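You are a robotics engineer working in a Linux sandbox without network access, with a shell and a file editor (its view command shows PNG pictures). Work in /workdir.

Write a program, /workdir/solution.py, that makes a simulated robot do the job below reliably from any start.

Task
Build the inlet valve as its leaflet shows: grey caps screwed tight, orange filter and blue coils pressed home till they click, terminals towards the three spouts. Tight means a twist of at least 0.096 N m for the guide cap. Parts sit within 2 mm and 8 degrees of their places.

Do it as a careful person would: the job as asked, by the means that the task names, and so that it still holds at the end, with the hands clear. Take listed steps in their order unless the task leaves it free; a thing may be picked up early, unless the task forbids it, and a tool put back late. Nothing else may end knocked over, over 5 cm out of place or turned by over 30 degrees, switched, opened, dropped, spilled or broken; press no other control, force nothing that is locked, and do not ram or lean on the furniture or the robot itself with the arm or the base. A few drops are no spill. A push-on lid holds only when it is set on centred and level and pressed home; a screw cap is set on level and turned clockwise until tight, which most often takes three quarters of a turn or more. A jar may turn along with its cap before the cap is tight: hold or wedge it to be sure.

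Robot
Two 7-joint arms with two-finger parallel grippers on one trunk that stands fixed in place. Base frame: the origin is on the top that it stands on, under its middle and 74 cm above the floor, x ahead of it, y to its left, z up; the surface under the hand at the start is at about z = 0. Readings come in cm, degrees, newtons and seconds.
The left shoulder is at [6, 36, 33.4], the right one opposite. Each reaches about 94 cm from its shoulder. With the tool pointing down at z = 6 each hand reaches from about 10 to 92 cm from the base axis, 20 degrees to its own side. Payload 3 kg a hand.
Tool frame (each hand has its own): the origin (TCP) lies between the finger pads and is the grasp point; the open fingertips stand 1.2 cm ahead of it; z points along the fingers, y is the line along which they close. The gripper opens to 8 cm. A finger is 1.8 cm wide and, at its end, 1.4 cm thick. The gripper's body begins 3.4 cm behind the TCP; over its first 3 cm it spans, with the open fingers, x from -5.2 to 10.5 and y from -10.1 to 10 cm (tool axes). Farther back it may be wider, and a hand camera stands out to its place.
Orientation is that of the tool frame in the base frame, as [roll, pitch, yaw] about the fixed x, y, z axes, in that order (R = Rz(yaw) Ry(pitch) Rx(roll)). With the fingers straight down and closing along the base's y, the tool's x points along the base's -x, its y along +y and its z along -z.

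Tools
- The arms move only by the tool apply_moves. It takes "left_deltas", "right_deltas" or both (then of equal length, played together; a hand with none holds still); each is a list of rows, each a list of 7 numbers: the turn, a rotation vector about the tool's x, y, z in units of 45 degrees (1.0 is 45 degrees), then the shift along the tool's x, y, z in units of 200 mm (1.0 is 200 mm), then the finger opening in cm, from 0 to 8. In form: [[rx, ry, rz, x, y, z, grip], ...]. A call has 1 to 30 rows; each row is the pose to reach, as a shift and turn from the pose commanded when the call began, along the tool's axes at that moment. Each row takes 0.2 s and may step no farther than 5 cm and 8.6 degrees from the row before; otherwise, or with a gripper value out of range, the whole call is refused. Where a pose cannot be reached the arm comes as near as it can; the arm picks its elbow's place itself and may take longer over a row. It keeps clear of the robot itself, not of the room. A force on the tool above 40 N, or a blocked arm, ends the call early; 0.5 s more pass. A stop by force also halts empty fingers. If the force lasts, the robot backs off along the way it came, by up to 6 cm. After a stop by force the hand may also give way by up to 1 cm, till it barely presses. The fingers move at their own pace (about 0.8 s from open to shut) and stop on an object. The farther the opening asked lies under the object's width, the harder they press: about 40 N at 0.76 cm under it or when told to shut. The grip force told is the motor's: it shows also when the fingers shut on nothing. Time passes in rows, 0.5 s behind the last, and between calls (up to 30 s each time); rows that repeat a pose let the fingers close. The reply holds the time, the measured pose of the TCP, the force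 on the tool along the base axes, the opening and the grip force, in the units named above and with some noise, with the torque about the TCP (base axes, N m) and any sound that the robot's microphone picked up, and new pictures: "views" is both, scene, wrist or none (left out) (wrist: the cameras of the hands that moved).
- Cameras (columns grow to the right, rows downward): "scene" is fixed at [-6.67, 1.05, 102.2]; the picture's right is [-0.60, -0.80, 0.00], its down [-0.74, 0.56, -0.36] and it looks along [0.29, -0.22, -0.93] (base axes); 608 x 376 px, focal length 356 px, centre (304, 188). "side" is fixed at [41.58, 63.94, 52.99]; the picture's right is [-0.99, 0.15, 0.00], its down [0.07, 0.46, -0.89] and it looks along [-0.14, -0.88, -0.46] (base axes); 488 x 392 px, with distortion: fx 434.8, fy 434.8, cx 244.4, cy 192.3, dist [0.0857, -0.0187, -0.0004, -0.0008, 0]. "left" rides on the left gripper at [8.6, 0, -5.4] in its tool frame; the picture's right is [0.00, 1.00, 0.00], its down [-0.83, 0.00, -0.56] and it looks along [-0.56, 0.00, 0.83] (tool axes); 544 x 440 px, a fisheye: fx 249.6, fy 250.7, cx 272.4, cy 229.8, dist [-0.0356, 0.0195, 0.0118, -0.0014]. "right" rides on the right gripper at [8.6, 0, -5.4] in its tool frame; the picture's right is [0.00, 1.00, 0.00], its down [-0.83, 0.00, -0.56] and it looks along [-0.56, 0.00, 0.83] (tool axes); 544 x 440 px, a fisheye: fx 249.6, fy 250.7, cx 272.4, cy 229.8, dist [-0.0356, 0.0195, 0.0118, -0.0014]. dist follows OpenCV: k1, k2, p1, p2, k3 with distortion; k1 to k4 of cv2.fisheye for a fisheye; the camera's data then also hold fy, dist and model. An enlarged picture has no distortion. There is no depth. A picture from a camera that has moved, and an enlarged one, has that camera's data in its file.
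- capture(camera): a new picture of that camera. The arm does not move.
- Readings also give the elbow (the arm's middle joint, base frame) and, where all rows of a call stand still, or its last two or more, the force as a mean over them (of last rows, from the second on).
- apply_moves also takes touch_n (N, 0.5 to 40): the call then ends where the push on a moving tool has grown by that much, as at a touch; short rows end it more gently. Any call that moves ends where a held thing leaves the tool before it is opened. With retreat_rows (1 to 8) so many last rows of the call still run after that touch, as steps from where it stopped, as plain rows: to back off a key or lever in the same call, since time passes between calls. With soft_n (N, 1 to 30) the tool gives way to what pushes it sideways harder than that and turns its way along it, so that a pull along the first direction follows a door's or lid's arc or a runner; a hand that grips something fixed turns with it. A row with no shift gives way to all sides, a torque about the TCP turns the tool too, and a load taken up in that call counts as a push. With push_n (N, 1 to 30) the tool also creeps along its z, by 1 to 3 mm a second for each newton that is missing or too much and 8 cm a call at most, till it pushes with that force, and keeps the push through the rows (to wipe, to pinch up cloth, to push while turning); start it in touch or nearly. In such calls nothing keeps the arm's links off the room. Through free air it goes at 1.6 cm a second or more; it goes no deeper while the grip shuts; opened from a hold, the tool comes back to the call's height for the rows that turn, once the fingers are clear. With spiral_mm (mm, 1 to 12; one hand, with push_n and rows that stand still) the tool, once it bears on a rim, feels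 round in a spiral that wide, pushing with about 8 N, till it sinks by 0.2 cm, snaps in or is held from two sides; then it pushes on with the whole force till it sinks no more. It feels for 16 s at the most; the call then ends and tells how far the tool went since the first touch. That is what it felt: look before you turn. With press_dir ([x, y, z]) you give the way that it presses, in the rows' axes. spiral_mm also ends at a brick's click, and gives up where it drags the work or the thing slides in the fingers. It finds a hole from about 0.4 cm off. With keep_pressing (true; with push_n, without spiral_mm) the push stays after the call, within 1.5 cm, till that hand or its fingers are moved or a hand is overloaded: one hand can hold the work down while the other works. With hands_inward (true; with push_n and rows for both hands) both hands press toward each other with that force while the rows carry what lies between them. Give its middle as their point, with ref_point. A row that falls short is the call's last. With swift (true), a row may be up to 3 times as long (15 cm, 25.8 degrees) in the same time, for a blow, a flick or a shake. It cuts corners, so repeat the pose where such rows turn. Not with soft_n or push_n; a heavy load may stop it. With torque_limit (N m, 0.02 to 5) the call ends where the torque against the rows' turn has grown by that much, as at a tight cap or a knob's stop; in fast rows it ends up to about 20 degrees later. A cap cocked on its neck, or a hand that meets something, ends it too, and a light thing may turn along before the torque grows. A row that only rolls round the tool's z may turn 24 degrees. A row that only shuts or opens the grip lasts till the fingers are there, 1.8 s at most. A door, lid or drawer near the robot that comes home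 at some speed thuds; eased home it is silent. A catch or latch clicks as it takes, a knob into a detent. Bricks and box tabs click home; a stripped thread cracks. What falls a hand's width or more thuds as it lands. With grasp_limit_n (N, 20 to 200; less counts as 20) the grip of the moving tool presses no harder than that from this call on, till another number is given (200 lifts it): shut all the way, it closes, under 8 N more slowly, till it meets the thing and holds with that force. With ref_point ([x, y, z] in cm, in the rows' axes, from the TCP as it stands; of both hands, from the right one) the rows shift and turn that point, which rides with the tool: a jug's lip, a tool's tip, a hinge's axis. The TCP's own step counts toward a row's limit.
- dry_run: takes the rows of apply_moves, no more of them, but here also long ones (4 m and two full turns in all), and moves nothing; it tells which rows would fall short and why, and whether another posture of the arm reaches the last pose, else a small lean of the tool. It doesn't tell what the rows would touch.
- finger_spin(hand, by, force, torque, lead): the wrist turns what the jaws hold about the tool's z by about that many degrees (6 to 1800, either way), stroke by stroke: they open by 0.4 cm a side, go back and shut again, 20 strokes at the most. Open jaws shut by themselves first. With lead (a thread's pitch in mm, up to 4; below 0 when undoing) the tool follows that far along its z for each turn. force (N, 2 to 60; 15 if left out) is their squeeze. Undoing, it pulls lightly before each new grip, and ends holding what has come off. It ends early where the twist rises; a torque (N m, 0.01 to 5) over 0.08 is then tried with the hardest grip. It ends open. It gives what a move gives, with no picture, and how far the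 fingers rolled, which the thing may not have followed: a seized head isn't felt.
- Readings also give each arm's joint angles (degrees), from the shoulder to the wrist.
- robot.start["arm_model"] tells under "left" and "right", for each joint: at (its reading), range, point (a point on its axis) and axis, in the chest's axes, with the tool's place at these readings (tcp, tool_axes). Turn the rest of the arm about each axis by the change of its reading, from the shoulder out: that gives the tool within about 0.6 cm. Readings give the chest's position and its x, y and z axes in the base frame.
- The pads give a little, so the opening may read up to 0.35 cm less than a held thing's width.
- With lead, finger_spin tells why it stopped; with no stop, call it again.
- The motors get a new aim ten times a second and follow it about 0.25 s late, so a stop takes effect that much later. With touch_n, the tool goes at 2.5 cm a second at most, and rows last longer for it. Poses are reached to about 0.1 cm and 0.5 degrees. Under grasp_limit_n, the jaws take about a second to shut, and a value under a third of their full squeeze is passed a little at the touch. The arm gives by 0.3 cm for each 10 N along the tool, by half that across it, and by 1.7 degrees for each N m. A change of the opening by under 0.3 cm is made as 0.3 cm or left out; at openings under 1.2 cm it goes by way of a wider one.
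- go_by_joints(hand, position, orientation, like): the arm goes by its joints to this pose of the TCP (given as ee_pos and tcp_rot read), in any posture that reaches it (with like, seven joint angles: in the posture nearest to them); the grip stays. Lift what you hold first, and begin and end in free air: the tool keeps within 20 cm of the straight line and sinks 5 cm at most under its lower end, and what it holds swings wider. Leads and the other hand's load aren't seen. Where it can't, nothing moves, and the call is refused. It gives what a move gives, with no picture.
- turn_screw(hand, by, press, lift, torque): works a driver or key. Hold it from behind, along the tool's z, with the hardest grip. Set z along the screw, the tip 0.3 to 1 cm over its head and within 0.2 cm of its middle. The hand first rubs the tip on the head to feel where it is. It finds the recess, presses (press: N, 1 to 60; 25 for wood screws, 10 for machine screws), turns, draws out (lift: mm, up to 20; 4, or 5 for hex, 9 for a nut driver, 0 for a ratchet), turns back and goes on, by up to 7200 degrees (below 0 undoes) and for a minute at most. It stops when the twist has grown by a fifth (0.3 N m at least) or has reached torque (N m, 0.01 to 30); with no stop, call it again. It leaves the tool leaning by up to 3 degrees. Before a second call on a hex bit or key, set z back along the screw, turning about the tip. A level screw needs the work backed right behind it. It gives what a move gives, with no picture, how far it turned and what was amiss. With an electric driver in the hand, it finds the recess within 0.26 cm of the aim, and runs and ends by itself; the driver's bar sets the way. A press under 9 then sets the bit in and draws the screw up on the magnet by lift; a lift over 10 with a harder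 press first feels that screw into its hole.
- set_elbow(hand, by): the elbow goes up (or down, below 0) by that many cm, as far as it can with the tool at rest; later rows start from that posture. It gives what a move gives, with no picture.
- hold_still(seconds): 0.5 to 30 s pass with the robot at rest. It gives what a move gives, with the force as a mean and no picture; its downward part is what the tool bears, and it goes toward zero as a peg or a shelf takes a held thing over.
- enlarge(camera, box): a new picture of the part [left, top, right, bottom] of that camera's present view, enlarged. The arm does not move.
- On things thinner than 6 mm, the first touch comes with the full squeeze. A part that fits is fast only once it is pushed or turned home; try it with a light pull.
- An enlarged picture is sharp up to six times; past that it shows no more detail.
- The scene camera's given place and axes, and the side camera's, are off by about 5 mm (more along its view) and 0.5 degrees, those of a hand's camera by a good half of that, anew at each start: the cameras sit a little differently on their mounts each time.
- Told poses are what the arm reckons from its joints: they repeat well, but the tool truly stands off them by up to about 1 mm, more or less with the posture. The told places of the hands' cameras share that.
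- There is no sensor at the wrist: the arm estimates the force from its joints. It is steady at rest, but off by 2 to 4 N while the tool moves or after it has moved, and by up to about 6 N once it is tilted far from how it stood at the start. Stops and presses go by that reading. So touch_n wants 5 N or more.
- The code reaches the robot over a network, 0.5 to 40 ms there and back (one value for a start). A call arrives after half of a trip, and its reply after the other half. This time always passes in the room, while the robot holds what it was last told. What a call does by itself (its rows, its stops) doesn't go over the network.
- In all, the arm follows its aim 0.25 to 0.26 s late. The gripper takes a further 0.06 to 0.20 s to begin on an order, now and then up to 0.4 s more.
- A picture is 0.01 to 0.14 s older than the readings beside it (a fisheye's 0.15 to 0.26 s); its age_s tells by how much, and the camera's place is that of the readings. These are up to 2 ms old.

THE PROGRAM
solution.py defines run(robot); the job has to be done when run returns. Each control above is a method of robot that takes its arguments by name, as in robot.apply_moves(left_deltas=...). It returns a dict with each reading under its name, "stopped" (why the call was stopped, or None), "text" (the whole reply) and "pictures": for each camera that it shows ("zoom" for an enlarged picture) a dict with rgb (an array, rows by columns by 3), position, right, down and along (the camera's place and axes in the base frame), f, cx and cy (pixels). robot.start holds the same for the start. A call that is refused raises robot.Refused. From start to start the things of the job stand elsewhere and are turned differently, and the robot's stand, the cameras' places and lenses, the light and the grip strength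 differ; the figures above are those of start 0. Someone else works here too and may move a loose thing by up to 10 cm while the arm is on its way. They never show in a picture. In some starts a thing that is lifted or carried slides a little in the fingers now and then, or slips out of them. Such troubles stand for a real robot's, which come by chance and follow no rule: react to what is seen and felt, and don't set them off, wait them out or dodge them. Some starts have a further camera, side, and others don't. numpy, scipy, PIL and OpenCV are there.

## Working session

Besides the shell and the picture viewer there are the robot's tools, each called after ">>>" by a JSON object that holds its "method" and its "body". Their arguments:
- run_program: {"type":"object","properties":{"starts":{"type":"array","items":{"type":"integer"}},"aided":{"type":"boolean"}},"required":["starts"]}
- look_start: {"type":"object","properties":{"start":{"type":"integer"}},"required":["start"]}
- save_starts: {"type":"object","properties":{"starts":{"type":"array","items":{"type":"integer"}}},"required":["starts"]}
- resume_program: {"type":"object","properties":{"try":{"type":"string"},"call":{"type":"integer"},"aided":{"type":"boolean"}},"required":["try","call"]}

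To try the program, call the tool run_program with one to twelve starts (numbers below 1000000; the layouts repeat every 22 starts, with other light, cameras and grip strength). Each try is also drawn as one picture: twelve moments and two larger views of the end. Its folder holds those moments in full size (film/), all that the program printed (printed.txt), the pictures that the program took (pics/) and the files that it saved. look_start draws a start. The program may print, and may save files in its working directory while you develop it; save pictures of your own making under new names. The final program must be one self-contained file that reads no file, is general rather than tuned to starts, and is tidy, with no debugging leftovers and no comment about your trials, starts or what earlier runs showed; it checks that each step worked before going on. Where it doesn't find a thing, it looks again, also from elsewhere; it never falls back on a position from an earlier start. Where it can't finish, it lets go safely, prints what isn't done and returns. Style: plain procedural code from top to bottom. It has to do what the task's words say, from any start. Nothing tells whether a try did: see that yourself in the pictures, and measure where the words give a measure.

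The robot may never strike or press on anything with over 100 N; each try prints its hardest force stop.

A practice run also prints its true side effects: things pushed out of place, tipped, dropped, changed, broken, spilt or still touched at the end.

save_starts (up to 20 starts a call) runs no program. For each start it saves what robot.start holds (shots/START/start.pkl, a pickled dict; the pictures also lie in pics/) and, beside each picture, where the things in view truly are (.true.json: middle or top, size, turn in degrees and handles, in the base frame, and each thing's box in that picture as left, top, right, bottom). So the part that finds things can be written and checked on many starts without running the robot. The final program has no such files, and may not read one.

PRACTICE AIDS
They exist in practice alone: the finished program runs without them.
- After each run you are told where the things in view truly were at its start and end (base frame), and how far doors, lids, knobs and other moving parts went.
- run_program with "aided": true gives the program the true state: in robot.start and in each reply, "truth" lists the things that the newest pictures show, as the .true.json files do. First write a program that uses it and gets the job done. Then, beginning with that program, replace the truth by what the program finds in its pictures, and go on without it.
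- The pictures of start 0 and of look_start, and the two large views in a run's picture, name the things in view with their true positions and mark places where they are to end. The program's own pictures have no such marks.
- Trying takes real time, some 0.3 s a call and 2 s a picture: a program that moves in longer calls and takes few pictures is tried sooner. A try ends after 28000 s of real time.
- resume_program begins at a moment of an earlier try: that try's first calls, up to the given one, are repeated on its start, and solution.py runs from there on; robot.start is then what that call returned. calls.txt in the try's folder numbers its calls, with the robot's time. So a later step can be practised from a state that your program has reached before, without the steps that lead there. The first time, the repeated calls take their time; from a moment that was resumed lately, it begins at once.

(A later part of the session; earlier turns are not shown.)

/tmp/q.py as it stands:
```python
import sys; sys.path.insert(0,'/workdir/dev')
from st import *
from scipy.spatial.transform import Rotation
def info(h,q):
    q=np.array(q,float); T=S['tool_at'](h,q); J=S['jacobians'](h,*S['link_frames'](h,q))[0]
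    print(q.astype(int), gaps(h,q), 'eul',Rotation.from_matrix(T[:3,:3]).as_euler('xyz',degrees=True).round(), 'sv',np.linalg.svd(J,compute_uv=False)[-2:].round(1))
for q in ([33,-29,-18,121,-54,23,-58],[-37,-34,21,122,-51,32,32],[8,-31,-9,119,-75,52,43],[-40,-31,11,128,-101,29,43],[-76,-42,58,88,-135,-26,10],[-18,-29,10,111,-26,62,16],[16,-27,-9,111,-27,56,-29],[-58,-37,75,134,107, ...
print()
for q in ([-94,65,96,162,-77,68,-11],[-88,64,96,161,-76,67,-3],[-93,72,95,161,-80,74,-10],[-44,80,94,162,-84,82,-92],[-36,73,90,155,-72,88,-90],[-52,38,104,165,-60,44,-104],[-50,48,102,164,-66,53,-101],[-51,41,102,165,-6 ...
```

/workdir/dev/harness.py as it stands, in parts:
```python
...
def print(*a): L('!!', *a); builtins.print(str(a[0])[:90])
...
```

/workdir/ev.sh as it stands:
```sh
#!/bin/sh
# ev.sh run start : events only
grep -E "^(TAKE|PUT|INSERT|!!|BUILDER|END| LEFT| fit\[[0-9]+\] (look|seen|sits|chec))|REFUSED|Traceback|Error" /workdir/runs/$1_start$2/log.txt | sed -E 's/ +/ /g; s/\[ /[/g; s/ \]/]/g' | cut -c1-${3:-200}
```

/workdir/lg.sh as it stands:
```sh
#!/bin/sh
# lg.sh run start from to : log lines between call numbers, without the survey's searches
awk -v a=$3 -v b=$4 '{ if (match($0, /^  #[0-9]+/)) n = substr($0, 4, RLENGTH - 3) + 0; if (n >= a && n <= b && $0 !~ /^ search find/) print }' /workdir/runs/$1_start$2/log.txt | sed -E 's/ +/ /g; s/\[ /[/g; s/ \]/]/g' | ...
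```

```bash
cd /workdir; cat > /tmp/q5.py <<'E'
exec(open('/tmp/q.py').read().split('for q in')[0])
for q in ([-86,-77,109,162,59,101,-74],[-92,-59,108,164,50,86,-65],[-84,-64,97,165,46,94,-67]):
    q=np.array(q,float);T=S['tool_at']('right',q); print(T[:3,3])
    sol,pts=S['hand_model'](6.6); P=S['carry'](T,pts); r=np.linalg.norm(P[:,:2]-(6,-36),axis=1)
    for lo in range(0,34,3):
        m=(P[:,2]>=lo)&(P[:,2]<lo+3)
        if m.any(): k=np.argmin(np.where(m,r,99)); print(lo,r[k].round(1),pts[k])
    c=S['balls_at']('right',q)[0]; B=S['BALLS']
    print([(i,round(c[i,2]),round(np.linalg.norm(c[i,:2]-(6,-36))-B[i,4],1)) for i in range(18,len(B))])
E
python /tmp/q5.py; cat dev/dry.py | head -60; grep -n "would meet" runs/033*/log.txt | sed -E 's/ +/ /g' | cut -c1-200 | awk -F: '{print $1}' | uniq -c
```

```text
[ 17.78 -39.88   7.79]
3 13.2 [-0.59 -3.3   1.2 ]
6 10.1 [0.88 4.51 1.2 ]
9 10.4 [0.88 4.75 0.91]
12 12.3 [ 2.85  5.32 -3.15]
15 11.5 [ 8.45  1.55 -4.95]
18 10.8 [ 9.95  1.55 -4.95]
21 12.8 [10.85  1.55 -8.05]
[(18, 23, np.float64(27.3)), (19, 20, np.float64(27.4)), (20, 21, np.float64(23.7)), (21, 19, np.float64(26.4)), (22, 24, np.float64(21.5)), (23, 22, np.float64(26.9)), (24, 19, np.float64(22.9)), (25, 16, np.float64(18.4)), (26, 17, np.float64(18.3)), (27, 14, np.float64(21.2)), (28, 9, np.float64(17.3)), (29, 11, np.float64(19.1)), (30, 10, np.float64(15.3)), (31, 12, np.float64(17.2)), (32, 11, np.float64(13.8)), (33, 13, np.float64(15.8)), (34, 12, np.float64(13.1)), (35, 14, np.float64(15.1)), (36, 13, np.float64(13.1)), (37, 14, np.float64(15.1)), (38, 10, np.float64(17.3)), (39, 19, np.float64(11.1)), (40, 17, np.float64(15.1)), (41, 7, np.float64(12.9)), (42, 9, np.float64(10.0)), (43, 7, np.float64(9.2))]
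[ 17.48 -40.22   7.88]
3 13.2 [-0.59 -3.3   1.2 ]
6 9.8 [0.88 4.75 1.2 ]
9 10.0 [0.88 4.75 0.91]
12 12.1 [ 2.85  5.32 -3.15]
15 11.4 [ 8.45  1.55 -4.95]
18 10.8 [ 9.95  1.55 -4.95]
21 12.3 [10.85  1.55 -7.53]
[(18, 27, np.float64(27.0)), (19, 23, np.float64(26.8)), (20, 22, np.float64(22.6)), (21, 20, np.float64(25.2)), (22, 24, np.float64(20.6)), (23, 22, np.float64(26.8)), (24, 19, np.float64(22.7)), (25, 16, np.float64(18.3)), (26, 16, np.float64(18.1)), (27, 14, np.float64(21.1)), (28, 10, np.float64(17.2)), (29, 11, np.float64(19.0)), (30, 10, np.float64(15.2)), (31, 12, np.float64(17.1)), (32, 11, np.float64(13.6)), (33, 13, np.float64(15.6)), (34, 12, np.float64(12.8)), (35, 14, np.float64(14.8)), (36, 13, np.float64(12.8)), (37, 14, np.float64(14.8)), (38, 10, np.float64(17.1)), (39, 19, np.float64(11.1)), (40, 17, np.float64(15.0)), (41, 7, np.float64(12.8)), (42, 9, np.float64(9.7)), (43, 7, np.float64(9.1))]
[ 18.32 -40.16  11.99]
9 11.2 [0.  3.3 1.2]
12 10.6 [0.88 4.75 1.2 ]
15 12.7 [ 1.05  5.95 -1.65]
18 12.7 [ 6.95  1.55 -4.95]
21 11.2 [ 9.95  1.55 -4.95]
24 11.5 [10.85  1.55 -5.95]
[(18, 30, np.float64(26.6)), (19, 27, np.float64(26.9)), (20, 26, np.float64(23.2)), (21, 24, np.float64(25.9)), (22, 29, np.float64(21.1)), (23, 27, np.float64(27.1)), (24, 24, np.float64(23.2)), (25, 20, np.float64(18.8)), (26, 21, np.float64(18.6)), (27, 18, np.float64(21.6)), (28, 14, np.float64(17.9)), (29, 15, np.float64(19.6)), (30, 15, np.float64(15.8)), (31, 16, np.float64(17.7)), (32, 15, np.float64(14.3)), (33, 17, np.float64(16.3)), (34, 16, np.float64(13.5)), (35, 18, np.float64(15.5)), (36, 17, np.float64(13.5)), (37, 19, np.float64(15.4)), (38, 14, np.float64(17.8)), (39, 23, np.float64(11.5)), (40, 21, np.float64(15.5)), (41, 12, np.float64(13.5)), (42, 14, np.float64(10.5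)), (43, 11, np.float64(9.9))]
import sys,re; sys.path.insert(0,'/workdir/dev')
from mock import *
o=pickle.load(open(sys.argv[1] if len(sys.argv)>1 else 'runs/030_start0/dry.pkl','rb'))
D=[]
for e in o:
    t=e['reply']['text']; m=re.search(r'short: row ([\d, ]+) \(row (\d+): ([^;]*); short by ([\d.]+) cm and ([\d.]+)',t)
    if not m: print(e['hand'],e['az'],e['dy'],e['lean'],e['z'],t[:80]); continue
    rows=[int(x) for x in m[1].split(',')]; first=rows[0]
    later=[r for r in rows if r>2 and all(k in rows for k in range(r,31))][0]
    r=e['r0']-.35*(later-3)+(float(m[4]) if later==first else .5)
    ray=turn(Z,e['az'])[:3,0]; g=pose((6,-36,e['z'])+r*ray)@pointing_down(e['az']+e['dy'],e['lean'])
    pts=carry(g,hand_model(3.0)[1]); d=distances(SHAPES['stand'],pts); i,j=np.unravel_index(d.argmin(),d.shape)
    p=pts[i]
    if __name__=='__main__': print(e['hand'][0],e['az'],e['dy'],e['lean'],e['z'],f'r={r:.1f}','' if first==later else f'(first {first})',m[3][14:], f'gap {d.min():.1f} solid {j} pt {hand_model(3.0)[1][i]} r,z={np.hypot(p[0]-6,p[1]+36):.1f},{p[2]:.1f}')
    D.append((e,r,g,first==later and 'body' in m[3] and later>3))
     30 runs/033_start5/log.txt
     10 runs/033_start7/log.txt
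```

```bash
cd /workdir; ./ev.sh 033 6 200 | grep -v REFUSED | tail -32; grep -n "INSERT ('coil" runs/033_start6/log.txt
```

```text
 fit[94] seen_shift cap share 0.66 at [31.09 -38.52 5.23] tilt 0.1 moved [0. 0.02 0.] [0.01 -0.01 -0.] TRUE [31.0, -38.5, 5.3] tilt 0 yaw -111.0
 fit[95] look_at_held coil share 0.83 at [30.46 -38.6 10.24] tilt 0.7 moved [-0.04 -0.07 -0.07] [-0.24 -0.55 -0.34] TRUE [30.3, -38.5, 10.3] tilt 1 yaw -89.0
 LEFT coil [0. 0.03 -0.18] True
 fit[96] check_fitted coil share 0.86 at [30.42 -38.56 6.24] tilt 0.4 moved [0.03 -0.05 0.13] [0.07 -0.46 0.23] TRUE [30.3, -38.5, 6.3] tilt 0 yaw -90.0
TAKE coil right at [30.46 -53.43 1.4] hold 0 0 ((0, 0), (0, 0)) lean -30 fits False cost 4.4 open 4.2 way 2 h14 #739 real 2372
 fit[97] look_at coil share 0.91 at [30.43 -53.47 1.4] tilt 0.0 moved [-0.03 -0.03 0.] [-0. -0.03 -1.35] TRUE [30.3, -53.5, 1.4] tilt 0 yaw -101.0
 fit[98] look_at_held coil share 0.89 at [30.49 -53.48 12.93] tilt 0.5 moved [0.01 -0.06 -0.03] [0.19 -0.39 -0.6] TRUE [30.4, -53.4, 12.9] tilt 0 yaw -101.0
PUT coil at [35. -60. 0.] lean -30 tilt 0 cost 4.2 goal z 2.41 #753
 fit[99] look_at_held coil share 0.89 at [34.94 -60.02 3.46] tilt 0.5 moved [-0.01 -0.05 -0.04] [0.24 -0.5 -0.5] TRUE [34.8, -60.0, 3.4] tilt 0 yaw -89.0
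TAKE coil right at [35.05 -59.99 1.4] hold 0 0 ((0, 0), (0, 0)) lean -0 fits True cost 3.6 open 4.8 way 2 h14 #763 real 2415
 fit[100] look_at coil share 0.82 at [35.04 -60.03 1.4] tilt 0.0 moved [-0.01 -0.04 0.] [-0. -0.04 0.55] TRUE [35.0, -60.0, 1.4] tilt 0 yaw -89.0
 fit[101] look_at_held coil share 0.85 at [35.13 -60.06 12.93] tilt 0.3 moved [-0.06 -0.08 -0.03] [-0.37 0.25 -0.3] TRUE [35.0, -60.0, 12.9] tilt 0 yaw -89.0
INSERT ('coil', 0.0, 5.2) #776
 fit[102] seen_shift cap share 0.64 at [31.11 -33.33 5.22] tilt 0.1 moved [0.02 0.01 -0.02] [0. -0.01 -0.] TRUE [31.0, -33.3, 5.3] tilt 0 yaw 63.0
 fit[103] look_at_held coil share 0.80 at [30.48 -33.35 10.18] tilt 0.2 moved [-0.08 -0.05 -0.04] [-0.07 -0.2 -0.16] TRUE [30.4, -33.3, 10.2] tilt 0 yaw -89.0
 LEFT coil [-0. 0.06 -0.18] True
 fit[104] check_fitted coil share 0.81 at [30.41 -33.37 6.24] tilt 0.6 moved [0. -0.04 0.15] [-0.11 -0.6 -0.] TRUE [30.3, -33.3, 6.3] tilt 0 yaw -90.0
TAKE coil right at [7.32 -62.75 1.4] hold 0 0 ((0, 0), (0, 0)) lean -40 fits False cost 7.2 open 4.8 way 2 h9 #796 real 2470
 fit[105] look_at coil share 0.87 at [7.31 -62.79 1.4] tilt 0.0 moved [-0.01 -0.03 0.] [-0.01 0.03 -4.68] TRUE [7.2, -62.7, 1.4] tilt 0 yaw 115.0
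 fit[106] look_at_held coil share 0.84 at [7.29 -62.84 8.07] tilt 0.7 moved [0.09 -0.06 0.06] [-0.2 0.5 -0.18] TRUE [7.2, -62.8, 8.0] tilt 0 yaw 116.0
PUT coil at [35. -60. 0.] lean -35 tilt 5 cost 5.8 goal z 2.47 #810
 fit[107] look_at_held coil share 0.82 at [34.85 -60.16 3.5] tilt 4.7 moved [0.12 -0.06 0.09] [-0.1 0.16 -0.19] TRUE [34.8, -60.1, 3.5] tilt 5 yaw 150.0
TAKE coil right at [35.01 -59.99 1.4] hold 0 0 ((0, 0), (0, 0)) lean -0 fits True cost 4.2 open 4.8 way 2 h14 #824 real 2525
 fit[108] look_at coil share 0.79 at [34.95 -60.24 1.4] tilt 0.0 moved [0.01 0.05 0.] [-0.03 0.02 0.47] TRUE [34.9, -60.2, 1.4] tilt 0 yaw 150.0
 fit[109] look_at_held coil share 0.78 at [34.89 -60.34 12.41] tilt 0.8 moved [-0.02 0.04 0.4] [0.33 0.15 0.14] TRUE [34.8, -60.3, 12.4] tilt 0 yaw 151.0
INSERT ('coil', 0.0, -5.2) #837
 fit[110] seen_shift cap share 0.65 at [31.11 -43.75 5.2] tilt 0.1 moved [0.03 -0.01 -0.02] [0.01 -0.01 -0.] TRUE [31.0, -43.7, 5.3] tilt 0 yaw -2.0
 fit[111] look_at_held coil share 0.81 at [30.53 -43.78 10.17] tilt 1.4 moved [-0.12 -0.09 0.06] [-0.03 -1.51 -0.15] TRUE [30.4, -43.7, 10.2] tilt 0 yaw -90.0
 LEFT coil [-0.04 0.07 -0.06] True
 fit[112] check_fitted coil share 0.88 at [30.44 -43.74 6.13] tilt 0.5 moved [0.02 0.01 0.05] [0.2 -0.45 0.52] TRUE [30.3, -43.7, 6.1] tilt 0 yaw -90.0
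!! The valve is built.
END 1437s real 2599 cpu 259 rss 224 {'command': 5, 'draw_map': 3, 'route': 6, 'search': 84, 'fit': 47, 'take_stock': 91, 'plan_fetch': 28, 'plan_fitting': 41, 'plan_direct': 39, 'plan_put_down': 23}
735:INSERT ('coil', 0.0, 0.0) #717
798:INSERT ('coil', 0.0, 5.2) #776
863:INSERT ('coil', 0.0, -5.2) #837
```

```bash
cd /workdir; ./lg.sh 033 6 724 740 330; ./lg.sh 033 6 786 797 330; ./lg.sh 033 6 846 858 330; grep -h -B3 -A1 "LEFT coil" runs/02[5-9]*/log.txt runs/03[12]*/log.txt | sed -E 's/ +/ /g' | cut -c1-330 | head -60
```

```text
 #724 1232s go r dq 8 [32.07 -38.59 12.05] q[104 -19 -99 153 140 -30 -139] F[-0.3, -1.1, -1.2] op 3.13 37.4
 fit[94] seen_shift cap share 0.66 at [31.09 -38.52 5.23] tilt 0.1 moved [0. 0.02 0.] [0.01 -0.01 -0.] TRUE [31.0, -38.5, 5.3] tilt 0 yaw -111.0
 #727 1234s ap r n1 [31.04 -38.54 12.] q[102 -18 -96 155 141 -29 -139] F[-0.8, -0.6, -1.3] op 3.13 36.4
 #728 1234s ap r n1 {'touch_n': 8} [31.12 -38.52 11.28] q[105 -18 -99 155 139 -28 -138] F[-1.4, -1.9, 0.4] op 3.13 37.1
 fit[95] look_at_held coil share 0.83 at [30.46 -38.6 10.24] tilt 0.7 moved [-0.04 -0.07 -0.07] [-0.24 -0.55 -0.34] TRUE [30.3, -38.5, 10.3] tilt 1 yaw -89.0
 goal [31.09 -38.52 7.23]
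 #731 1238s ap r n1 {'touch_n': 8} [31.07 -38.53 10.67] q[108 -18 -102 156 137 -27 -135] F[-1.6, 0.3, 2.3] op 3.13 36.9
 #732 1244s ap r n29 {'touch_n': 6} [31.09 -38.49 7.29] q[126 -19 -119 157 128 -21 -123] F[-2.7, -1.6, 3.2] op 3.13 37.1 stopped in row 29 (right hand): TOUCH
 #733 1246s ap r n8 {'push_n': 30} [31.09 -38.49 7.05] q[128 -19 -120 157 126 -21 -122] F[-4.8, 0.2, 27.9] op 3.13 36.8 heard: snap
 LEFT coil [0. 0.03 -0.18] True
 #734 1248s ap r n4 [31.09 -38.52 7.35] q[126 -19 -118 157 127 -22 -123] F[-0.6, -2.8, 0.1] op 3.13 36.7 heard: pop
 #735 1248s ap r n1 [31.1 -38.51 7.34] q[126 -19 -118 157 127 -22 -123] F[-0.5, -3.0, 0.5] op 3.83 0.0
 #736 1250s ap r n2 {'touch_n': 15} [31.08 -38.52 9.36] q[115 -19 -108 156 134 -25 -130] F[-2.7, -1.3, -1.1] op 3.83 0.1
 #737 1251s ap r n1 [31.13 -38.47 11.98] q[102 -17 -96 155 142 -28 -140] F[-3.1, -2.2, 0.5] op 3.83 0.1
 fit[96] check_fitted coil share 0.86 at [30.42 -38.56 6.24] tilt 0.4 moved [0.03 -0.05 0.13] [0.07 -0.46 0.23] TRUE [30.3, -38.5, 6.3] tilt 0 yaw -90.0
STEP #739
TAKE coil right at [30.46 -53.43 1.4] hold 0 0 ((0, 0), (0, 0)) lean -30 fits False cost 4.4 open 4.2 way 2 h14 #739 real 2372
 #740 1255s ap r n1 [31.12 -38.46 11.96] q[102 -17 -97 155 142 -28 -140] F[-3.0, -2.0, 0.0] op 4.22 0.0
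 #788 1320s ap r n1 {'touch_n': 8} [31.18 -33.27 10.64] q[120 -19 -101 156 136 -28 -122] F[-1.7, -2.3, 2.3] op 3.13 36.6
 #789 1326s ap r n29 {'touch_n': 6} [31.13 -33.3 7.34] q[135 -21 -116 158 124 -23 -108] F[1.0, -2.6, 2.9] op 3.13 36.8 stopped in row 28 (right hand): TOUCH
 #790 1329s ap r n8 {'push_n': 30} [31.13 -33.27 6.99] q[137 -21 -117 158 123 -22 -106] F[-4.3, 0.5, 29.2] op 3.13 36.9 heard: snap
 LEFT coil [-0. 0.06 -0.18] True
 #791 1330s ap r n4 [31.11 -33.32 7.33] q[135 -21 -115 158 124 -23 -108] F[-3.7, -1.7, 1.8] op 3.13 36.6 heard: pop
 #792 1331s ap r n1 [31.11 -33.32 7.32] q[135 -21 -115 158 124 -23 -108] F[-3.7, -2.4, 2.1] op 3.83 0.1
 #793 1333s ap r n2 {'touch_n': 15} [31.13 -33.34 9.37] q[124 -21 -105 157 130 -26 -115] F[-1.8, -2.2, 1.2] op 3.83 0.1
 #794 1334s ap r n1 [31.06 -33.33 11.96] q[112 -20 -94 156 137 -30 -123] F[0.5, -1.2, 0.0] op 3.83 0.1
 fit[104] check_fitted coil share 0.81 at [30.41 -33.37 6.24] tilt 0.6 moved [0. -0.04 0.15] [-0.11 -0.6 -0.] TRUE [30.3, -33.3, 6.3] tilt 0 yaw -90.0
STEP #796
TAKE coil right at [7.32 -62.75 1.4] hold 0 0 ((0, 0), (0, 0)) lean -40 fits False cost 7.2 open 4.8 way 2 h9 #796 real 2470
 #797 1338s ap r n1 [31.09 -33.31 12.01] q[112 -20 -94 156 137 -30 -123] F[0.7, -1.3, 0.1] op 4.84 0.0
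 #846 1409s ap r n1 [31.04 -43.72 11.89] q[93 -19 -99 153 140 -30 -150] F[-1.0, -1.9, 2.5] op 3.11 37.1
 #847 1409s ap r n1 {'touch_n': 8} [31.06 -43.69 11.78] q[94 -19 -100 153 139 -30 -150] F[-2.6, -2.3, 2.2] op 3.11 37.1
 fit[111] look_at_held coil share 0.81 at [30.53 -43.78 10.17] tilt 1.4 moved [-0.12 -0.09 0.06] [-0.03 -1.51 -0.15] TRUE [30.4, -43.7, 10.2] tilt 0 yaw -90.0
 goal [31.06 -43.75 7.63]
 #850 1412s ap r n1 {'touch_n': 8} [31.05 -43.84 11.06] q[97 -19 -103 154 137 -28 -147] F[-0.5, -2.4, 3.5] op 3.11 36.7
 #851 1414s ap r n29 {'touch_n': 6} [31.05 -43.72 10.12] q[102 -20 -106 154 134 -27 -144] F[0.3, 0.8, 1.2] op 3.11 37.4 stopped in row 9 (right hand): TOUCH
 #852 1422s ap r n3 {'push_n': 10, 'spiral_mm': 3} [30.98 -43.65 7.81] q[112 -21 -115 156 125 -24 -133] F[0.3, -2.8, 2.8] op 3.11 37.1 the right tool went since the first touch: [-0.06, 0.08, 0.01] stopped in row 3 (right hand): it sank and bears again, or is held from two sides
 #853 1424s ap r n8 {'push_n': 30} [31.02 -43.68 7.57] q[113 -21 -116 156 124 -24 -132] F[-3.9, -0.9, 29.0] op 3.11 37.1 heard: snap
 LEFT coil [-0.04 0.07 -0.06] True
 #854 1425s ap r n4 [31.01 -43.68 7.57] q[112 -21 -116 156 124 -24 -132] F[-0.9, -1.2, -6.8] op 3.11 37.0
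 #855 1427s ap r n1 [31.01 -43.68 7.56] q[112 -21 -116 156 124 -24 -132] F[-2.0, -1.6, 1.9] op 3.81 0.1
 #856 1428s ap r n2 {'touch_n': 15} [30.96 -43.62 9.82] q[102 -21 -106 156 130 -27 -139] F[-1.7, -3.0, -1.6] op 3.81 0.0
 #857 1429s ap r n1 [30.98 -43.61 11.95] q[92 -20 -97 154 137 -30 -146] F[-1.8, -1.4, -0.6] op 3.81 0.1
 fit[112] check_fitted coil share 0.88 at [30.44 -43.74 6.13] tilt 0.5 moved [0.02 0.01 0.05] [0.2 -0.45 0.52] TRUE [30.3, -43.7, 6.1] tilt 0 yaw -90.0
 #512 1110s ap l n1 {'touch_n': 8} [ 26.12 -18.51 10.49] q[ 88 27 -18 120 15 35 60] F[0.6, -0.1, 0.4] op 3.14 39.7
 #513 1117s ap l n29 {'touch_n': 6} [ 26.16 -18.57 7.28] q[ 87 31 -16 119 16 32 58] F[1.9, -1.7, 2.7] op 3.14 39.5 stopped in row 29 (left hand): TOUCH
 #514 1119s ap l n8 {'push_n': 30} [ 26.18 -18.53 7.15] q[ 86 31 -16 119 16 32 58] F[-2.9, 10.4, 28.2] op 3.14 40.0 heard: snap
 LEFT coil [ 0.05 -0. 0.03] True
 #515 1120s ap l n4 [ 26.18 -18.53 7.15] q[ 86 31 -16 120 16 32 58] F[0.6, 0.8, 6.9] op 3.14 39.1
--
 #525 1135s ap l n1 {'touch_n': 8} [ 26.18 -18.54 10.61] q[ 58 26 12 121 -9 34 75] F[1.2, 0.8, 0.7] op 3.14 39.5
 #526 1141s ap l n29 {'touch_n': 6} [ 26.14 -18.53 7.28] q[ 59 30 10 120 -10 31 76] F[1.1, -0.4, 2.1] op 3.14 39.4 stopped in row 27 (left hand): TOUCH
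 #527 1143s ap l n8 {'push_n': 30} [ 26.18 -18.53 7.15] q[ 59 30 10 120 -10 31 76] F[-3.3, 9.3, 29.6] op 3.14 39.9 heard: snap
 LEFT coil [ 0.03 -0.01 0.03] True
 #528 1145s ap l n4 [ 26.18 -18.52 7.15] q[ 59 30 10 120 -10 31 77] F[0.1, -0.1, 8.5] op 3.14 39.6
--
 #563 1200s ap l n1 {'touch_n': 8} [ 26.09 -18.53 10.55] q[ 32 32 38 119 -31 39 90] F[0.8, 0.7, 1.4] op 3.14 40.2
 #564 1206s ap l n29 {'touch_n': 6} [ 26.1 -18.53 7.35] q[ 34 36 35 118 -34 36 92] F[1.1, -0.1, 2.2] op 3.14 39.7 stopped in row 28 (left hand): TOUCH
 #565 1208s ap l n8 {'push_n': 30} [ 26.11 -18.51 7.2 ] q[ 35 36 34 118 -34 36 92] F[-0.3, 11.2, 27.5] op 3.14 40.1 heard: snap
 LEFT coil [0.01 0.03 0.04] True
 #566 1210s ap l n3 [ 26.11 -18.51 7.21] q[ 35 36 34 118 -34 36 92] F[2.2, 2.6, 7.3] op 3.14 39.6
--
 #576 1223s ap l n1 {'touch_n': 8} [ 26.09 -18.52 10.91] q[ 10 50 63 116 -57 54 105] F[-0.4, 0.3, 1.2] op 3.14 39.7
 #577 1229s ap l n29 {'touch_n': 6} [ 26.15 -18.49 7.66] q[ 12 53 60 115 -61 51 106] F[1.6, -0.5, 3.7] op 3.14 39.9 stopped in row 28 (left hand): TOUCH
 #578 1232s ap l n8 {'push_n': 30} [ 26.13 -18.51 7.54] q[ 12 53 60 115 -61 51 106] F[0.3, 10.1, 30.3] op 3.14 39.8 heard: snap
 LEFT coil [-0. -0.02 0.07] True
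 #579 1233s ap l n4 [ 26.13 -18.51 7.55] q[ 12 53 60 115 -61 51 106] F[1.9, 0.1, 5.3] op 3.14 39.8
--
 #617 1293s ap l n1 {'touch_n': 8} [ 26.1 -18.51 10.63] q[-74 -31 144 120 30 38 50] F[1.8, -1.9, 0.9] op 3.14 40.4
 #618 1299s ap l n29 {'touch_n': 6} [ 26.16 -18.47 7.23] q[-74 -36 144 118 36 36 45] F[4.2, 0.4, 2.4] op 3.14 39.9 stopped in row 29 (left hand): TOUCH
 #619 1302s ap l n8 {'push_n': 30} [ 26.18 -18.46 7.12] q[-73 -37 144 118 36 37 45] F[-3.8, 11.2, 30.9] op 3.14 40.1 heard: snap
 LEFT coil [ 0.05 0.01 -0.07] True
 #620 1303s ap l n4 [ 26.18 -18.46 7.12] q[-73 -37 144 118 36 37 45] F[0.0, 2.0, 6.8] op 3.14 39.9
--
 #633 1351s ap l n1 {'touch_n': 8} [ 26.15 -18.52 11.03] q[104 30 -34 119 27 39 51] F[1.4, 0.5, 2.0] op 3.11 40.0
 #634 1358s ap l n30 {'touch_n': 6} [ 26.2 -18.55 7.75] q[102 34 -32 118 31 36 48] F[1.2, 0.0, 2.5] op 3.11 40.2 stopped in row 28 (left hand): TOUCH
 #635 1360s ap l n8 {'push_n': 30} [ 26.18 -18.5 7.62] q[102 34 -32 118 32 36 48] F[-5.7, 8.5, 27.6] op 3.11 39.6 heard: snap
 LEFT coil [-0.04 0.02 0.08] True
 #636 1361s ap l n3 [ 26.18 -18.5 7.62] q[102 34 -32 118 32 36 48] F[-3.2, 1.0, 5.5] op 3.11 40.0
--
 #670 1416s ap l n1 {'touch_n': 8} [ 26.11 -18.53 10.77] q[ 4 64 74 115 -71 66 110] F[0.7, 0.3, 0.5] op 3.14 40.1
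 #671 1423s ap l n29 {'touch_n': 6} [ 26.09 -18.52 7.6 ] q[ 5 67 70 114 -74 63 111] F[2.1, 1.8, 1.3] op 3.14 40.0 stopped in row 28 (left hand): TOUCH
 #672 1425s ap l n8 {'push_n': 30} [ 26.11 -18.54 7.48] q[ 6 66 70 114 -74 63 111] F[0.2, 11.5, 28.6] op 3.14 40.1 heard: snap
 LEFT coil [ 0.02 -0.04 0.13] True
 #673 1426s ap l n4 [ 26.11 -18.54 7.48] q[ 6 66 70 114 -74 63 111] F[0.7, 3.2, 6.6] op 3.14 40.0
--
 #683 1440s ap l n1 {'touch_n': 8} [ 26.19 -18.49 10.82] q[ 23 36 48 118 -40 43 96] F[-0.6, -1.6, 1.1] op 3.14 40.2
 #684 1446s ap l n29 {'touch_n': 6} [ 26.07 -18.54 7.6 ] q[ 26 40 44 117 -43 40 97] F[0.7, 1.0, 1.0] op 3.14 40.1 stopped in row 27 (left hand): TOUCH
 #685 1448s ap l n8 {'push_n': 30} [ 26.13 -18.52 7.49] q[ 26 40 44 117 -43 40 97] F[-1.1, 12.3, 29.8] op 3.14 40.4 heard: snap
 LEFT coil [ 0.02 -0.01 0.13] True
 #686 1450s ap l n4 [ 26.13 -18.51 7.49] q[ 26 40 44 117 -43 40 97] F[1.5, 2.0, 4.8] op 3.14 40.4
--
 #721 1506s ap l n29 {'touch_n': 6} [ 26.14 -18.52 9.69] q[ 72 26 -3 120 2 33 68] F[0.5, 0.5, 1.5] op 3.14 39.9 stopped in row 9 (left hand): TOUCH
 #722 1512s ap l n3 {'push_n': 10, 'spiral_mm': 3} [ 26.14 -18.48 7.33] q[ 72 29 -2 120 3 30 67] F[1.5, 0.4, 1.4] op 3.14 40.3 the left tool went since the first touch: [0.0, 0.09, 0.02] stopped in row 3 (left hand): it sank and bears again, or is held from two sides
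 #723 1515s ap l n8 {'push_n': 30} [ 26.17 -18.54 7.17] q[ 72 30 -2 120 2 30 67] F[-3.3, 11.7, 28.2] op 3.14 39.8 heard: snap
 LEFT coil [ 0.03 -0.01 0.02] True
 #724 1516s ap l n4 [ 26.17 -18.53 7.17] q[ 72 30 -2 120 2 30 68] F[0.2, 2.4, 7.8] op 3.14 39.8
--
 #562 1266s ap l n1 {'touch_n': 8} [ 30.96 -23.5 10.62] q[ 82 35 -16 105 14 42 59] F[1.2, 0.8, 0.6] op 3.11 37.2
 #563 1272s ap l n29 {'touch_n': 6} [ 30.94 -23.48 7.4 ] q[ 81 39 -14 105 14 39 58] F[-0.1, 0.3, 1.7] op 3.11 37.0 stopped in row 29 (left hand): TOUCH
 #564 1275s ap l n8 {'push_n': 30} [ 30.97 -23.55 7.07] q[ 81 39 -14 104 14 38 58] F[-5.2, 12.3, 29.0] op 3.11 37.2 heard: snap
 LEFT coil [-0. -0.09 -0.13] True
 #565 1276s ap l n4 [ 30.97 -23.54 7.07] q[ 81 39 -14 104 14 38 58] F[-1.1, 2.3, 8.7] op 3.11 36.8
--
```

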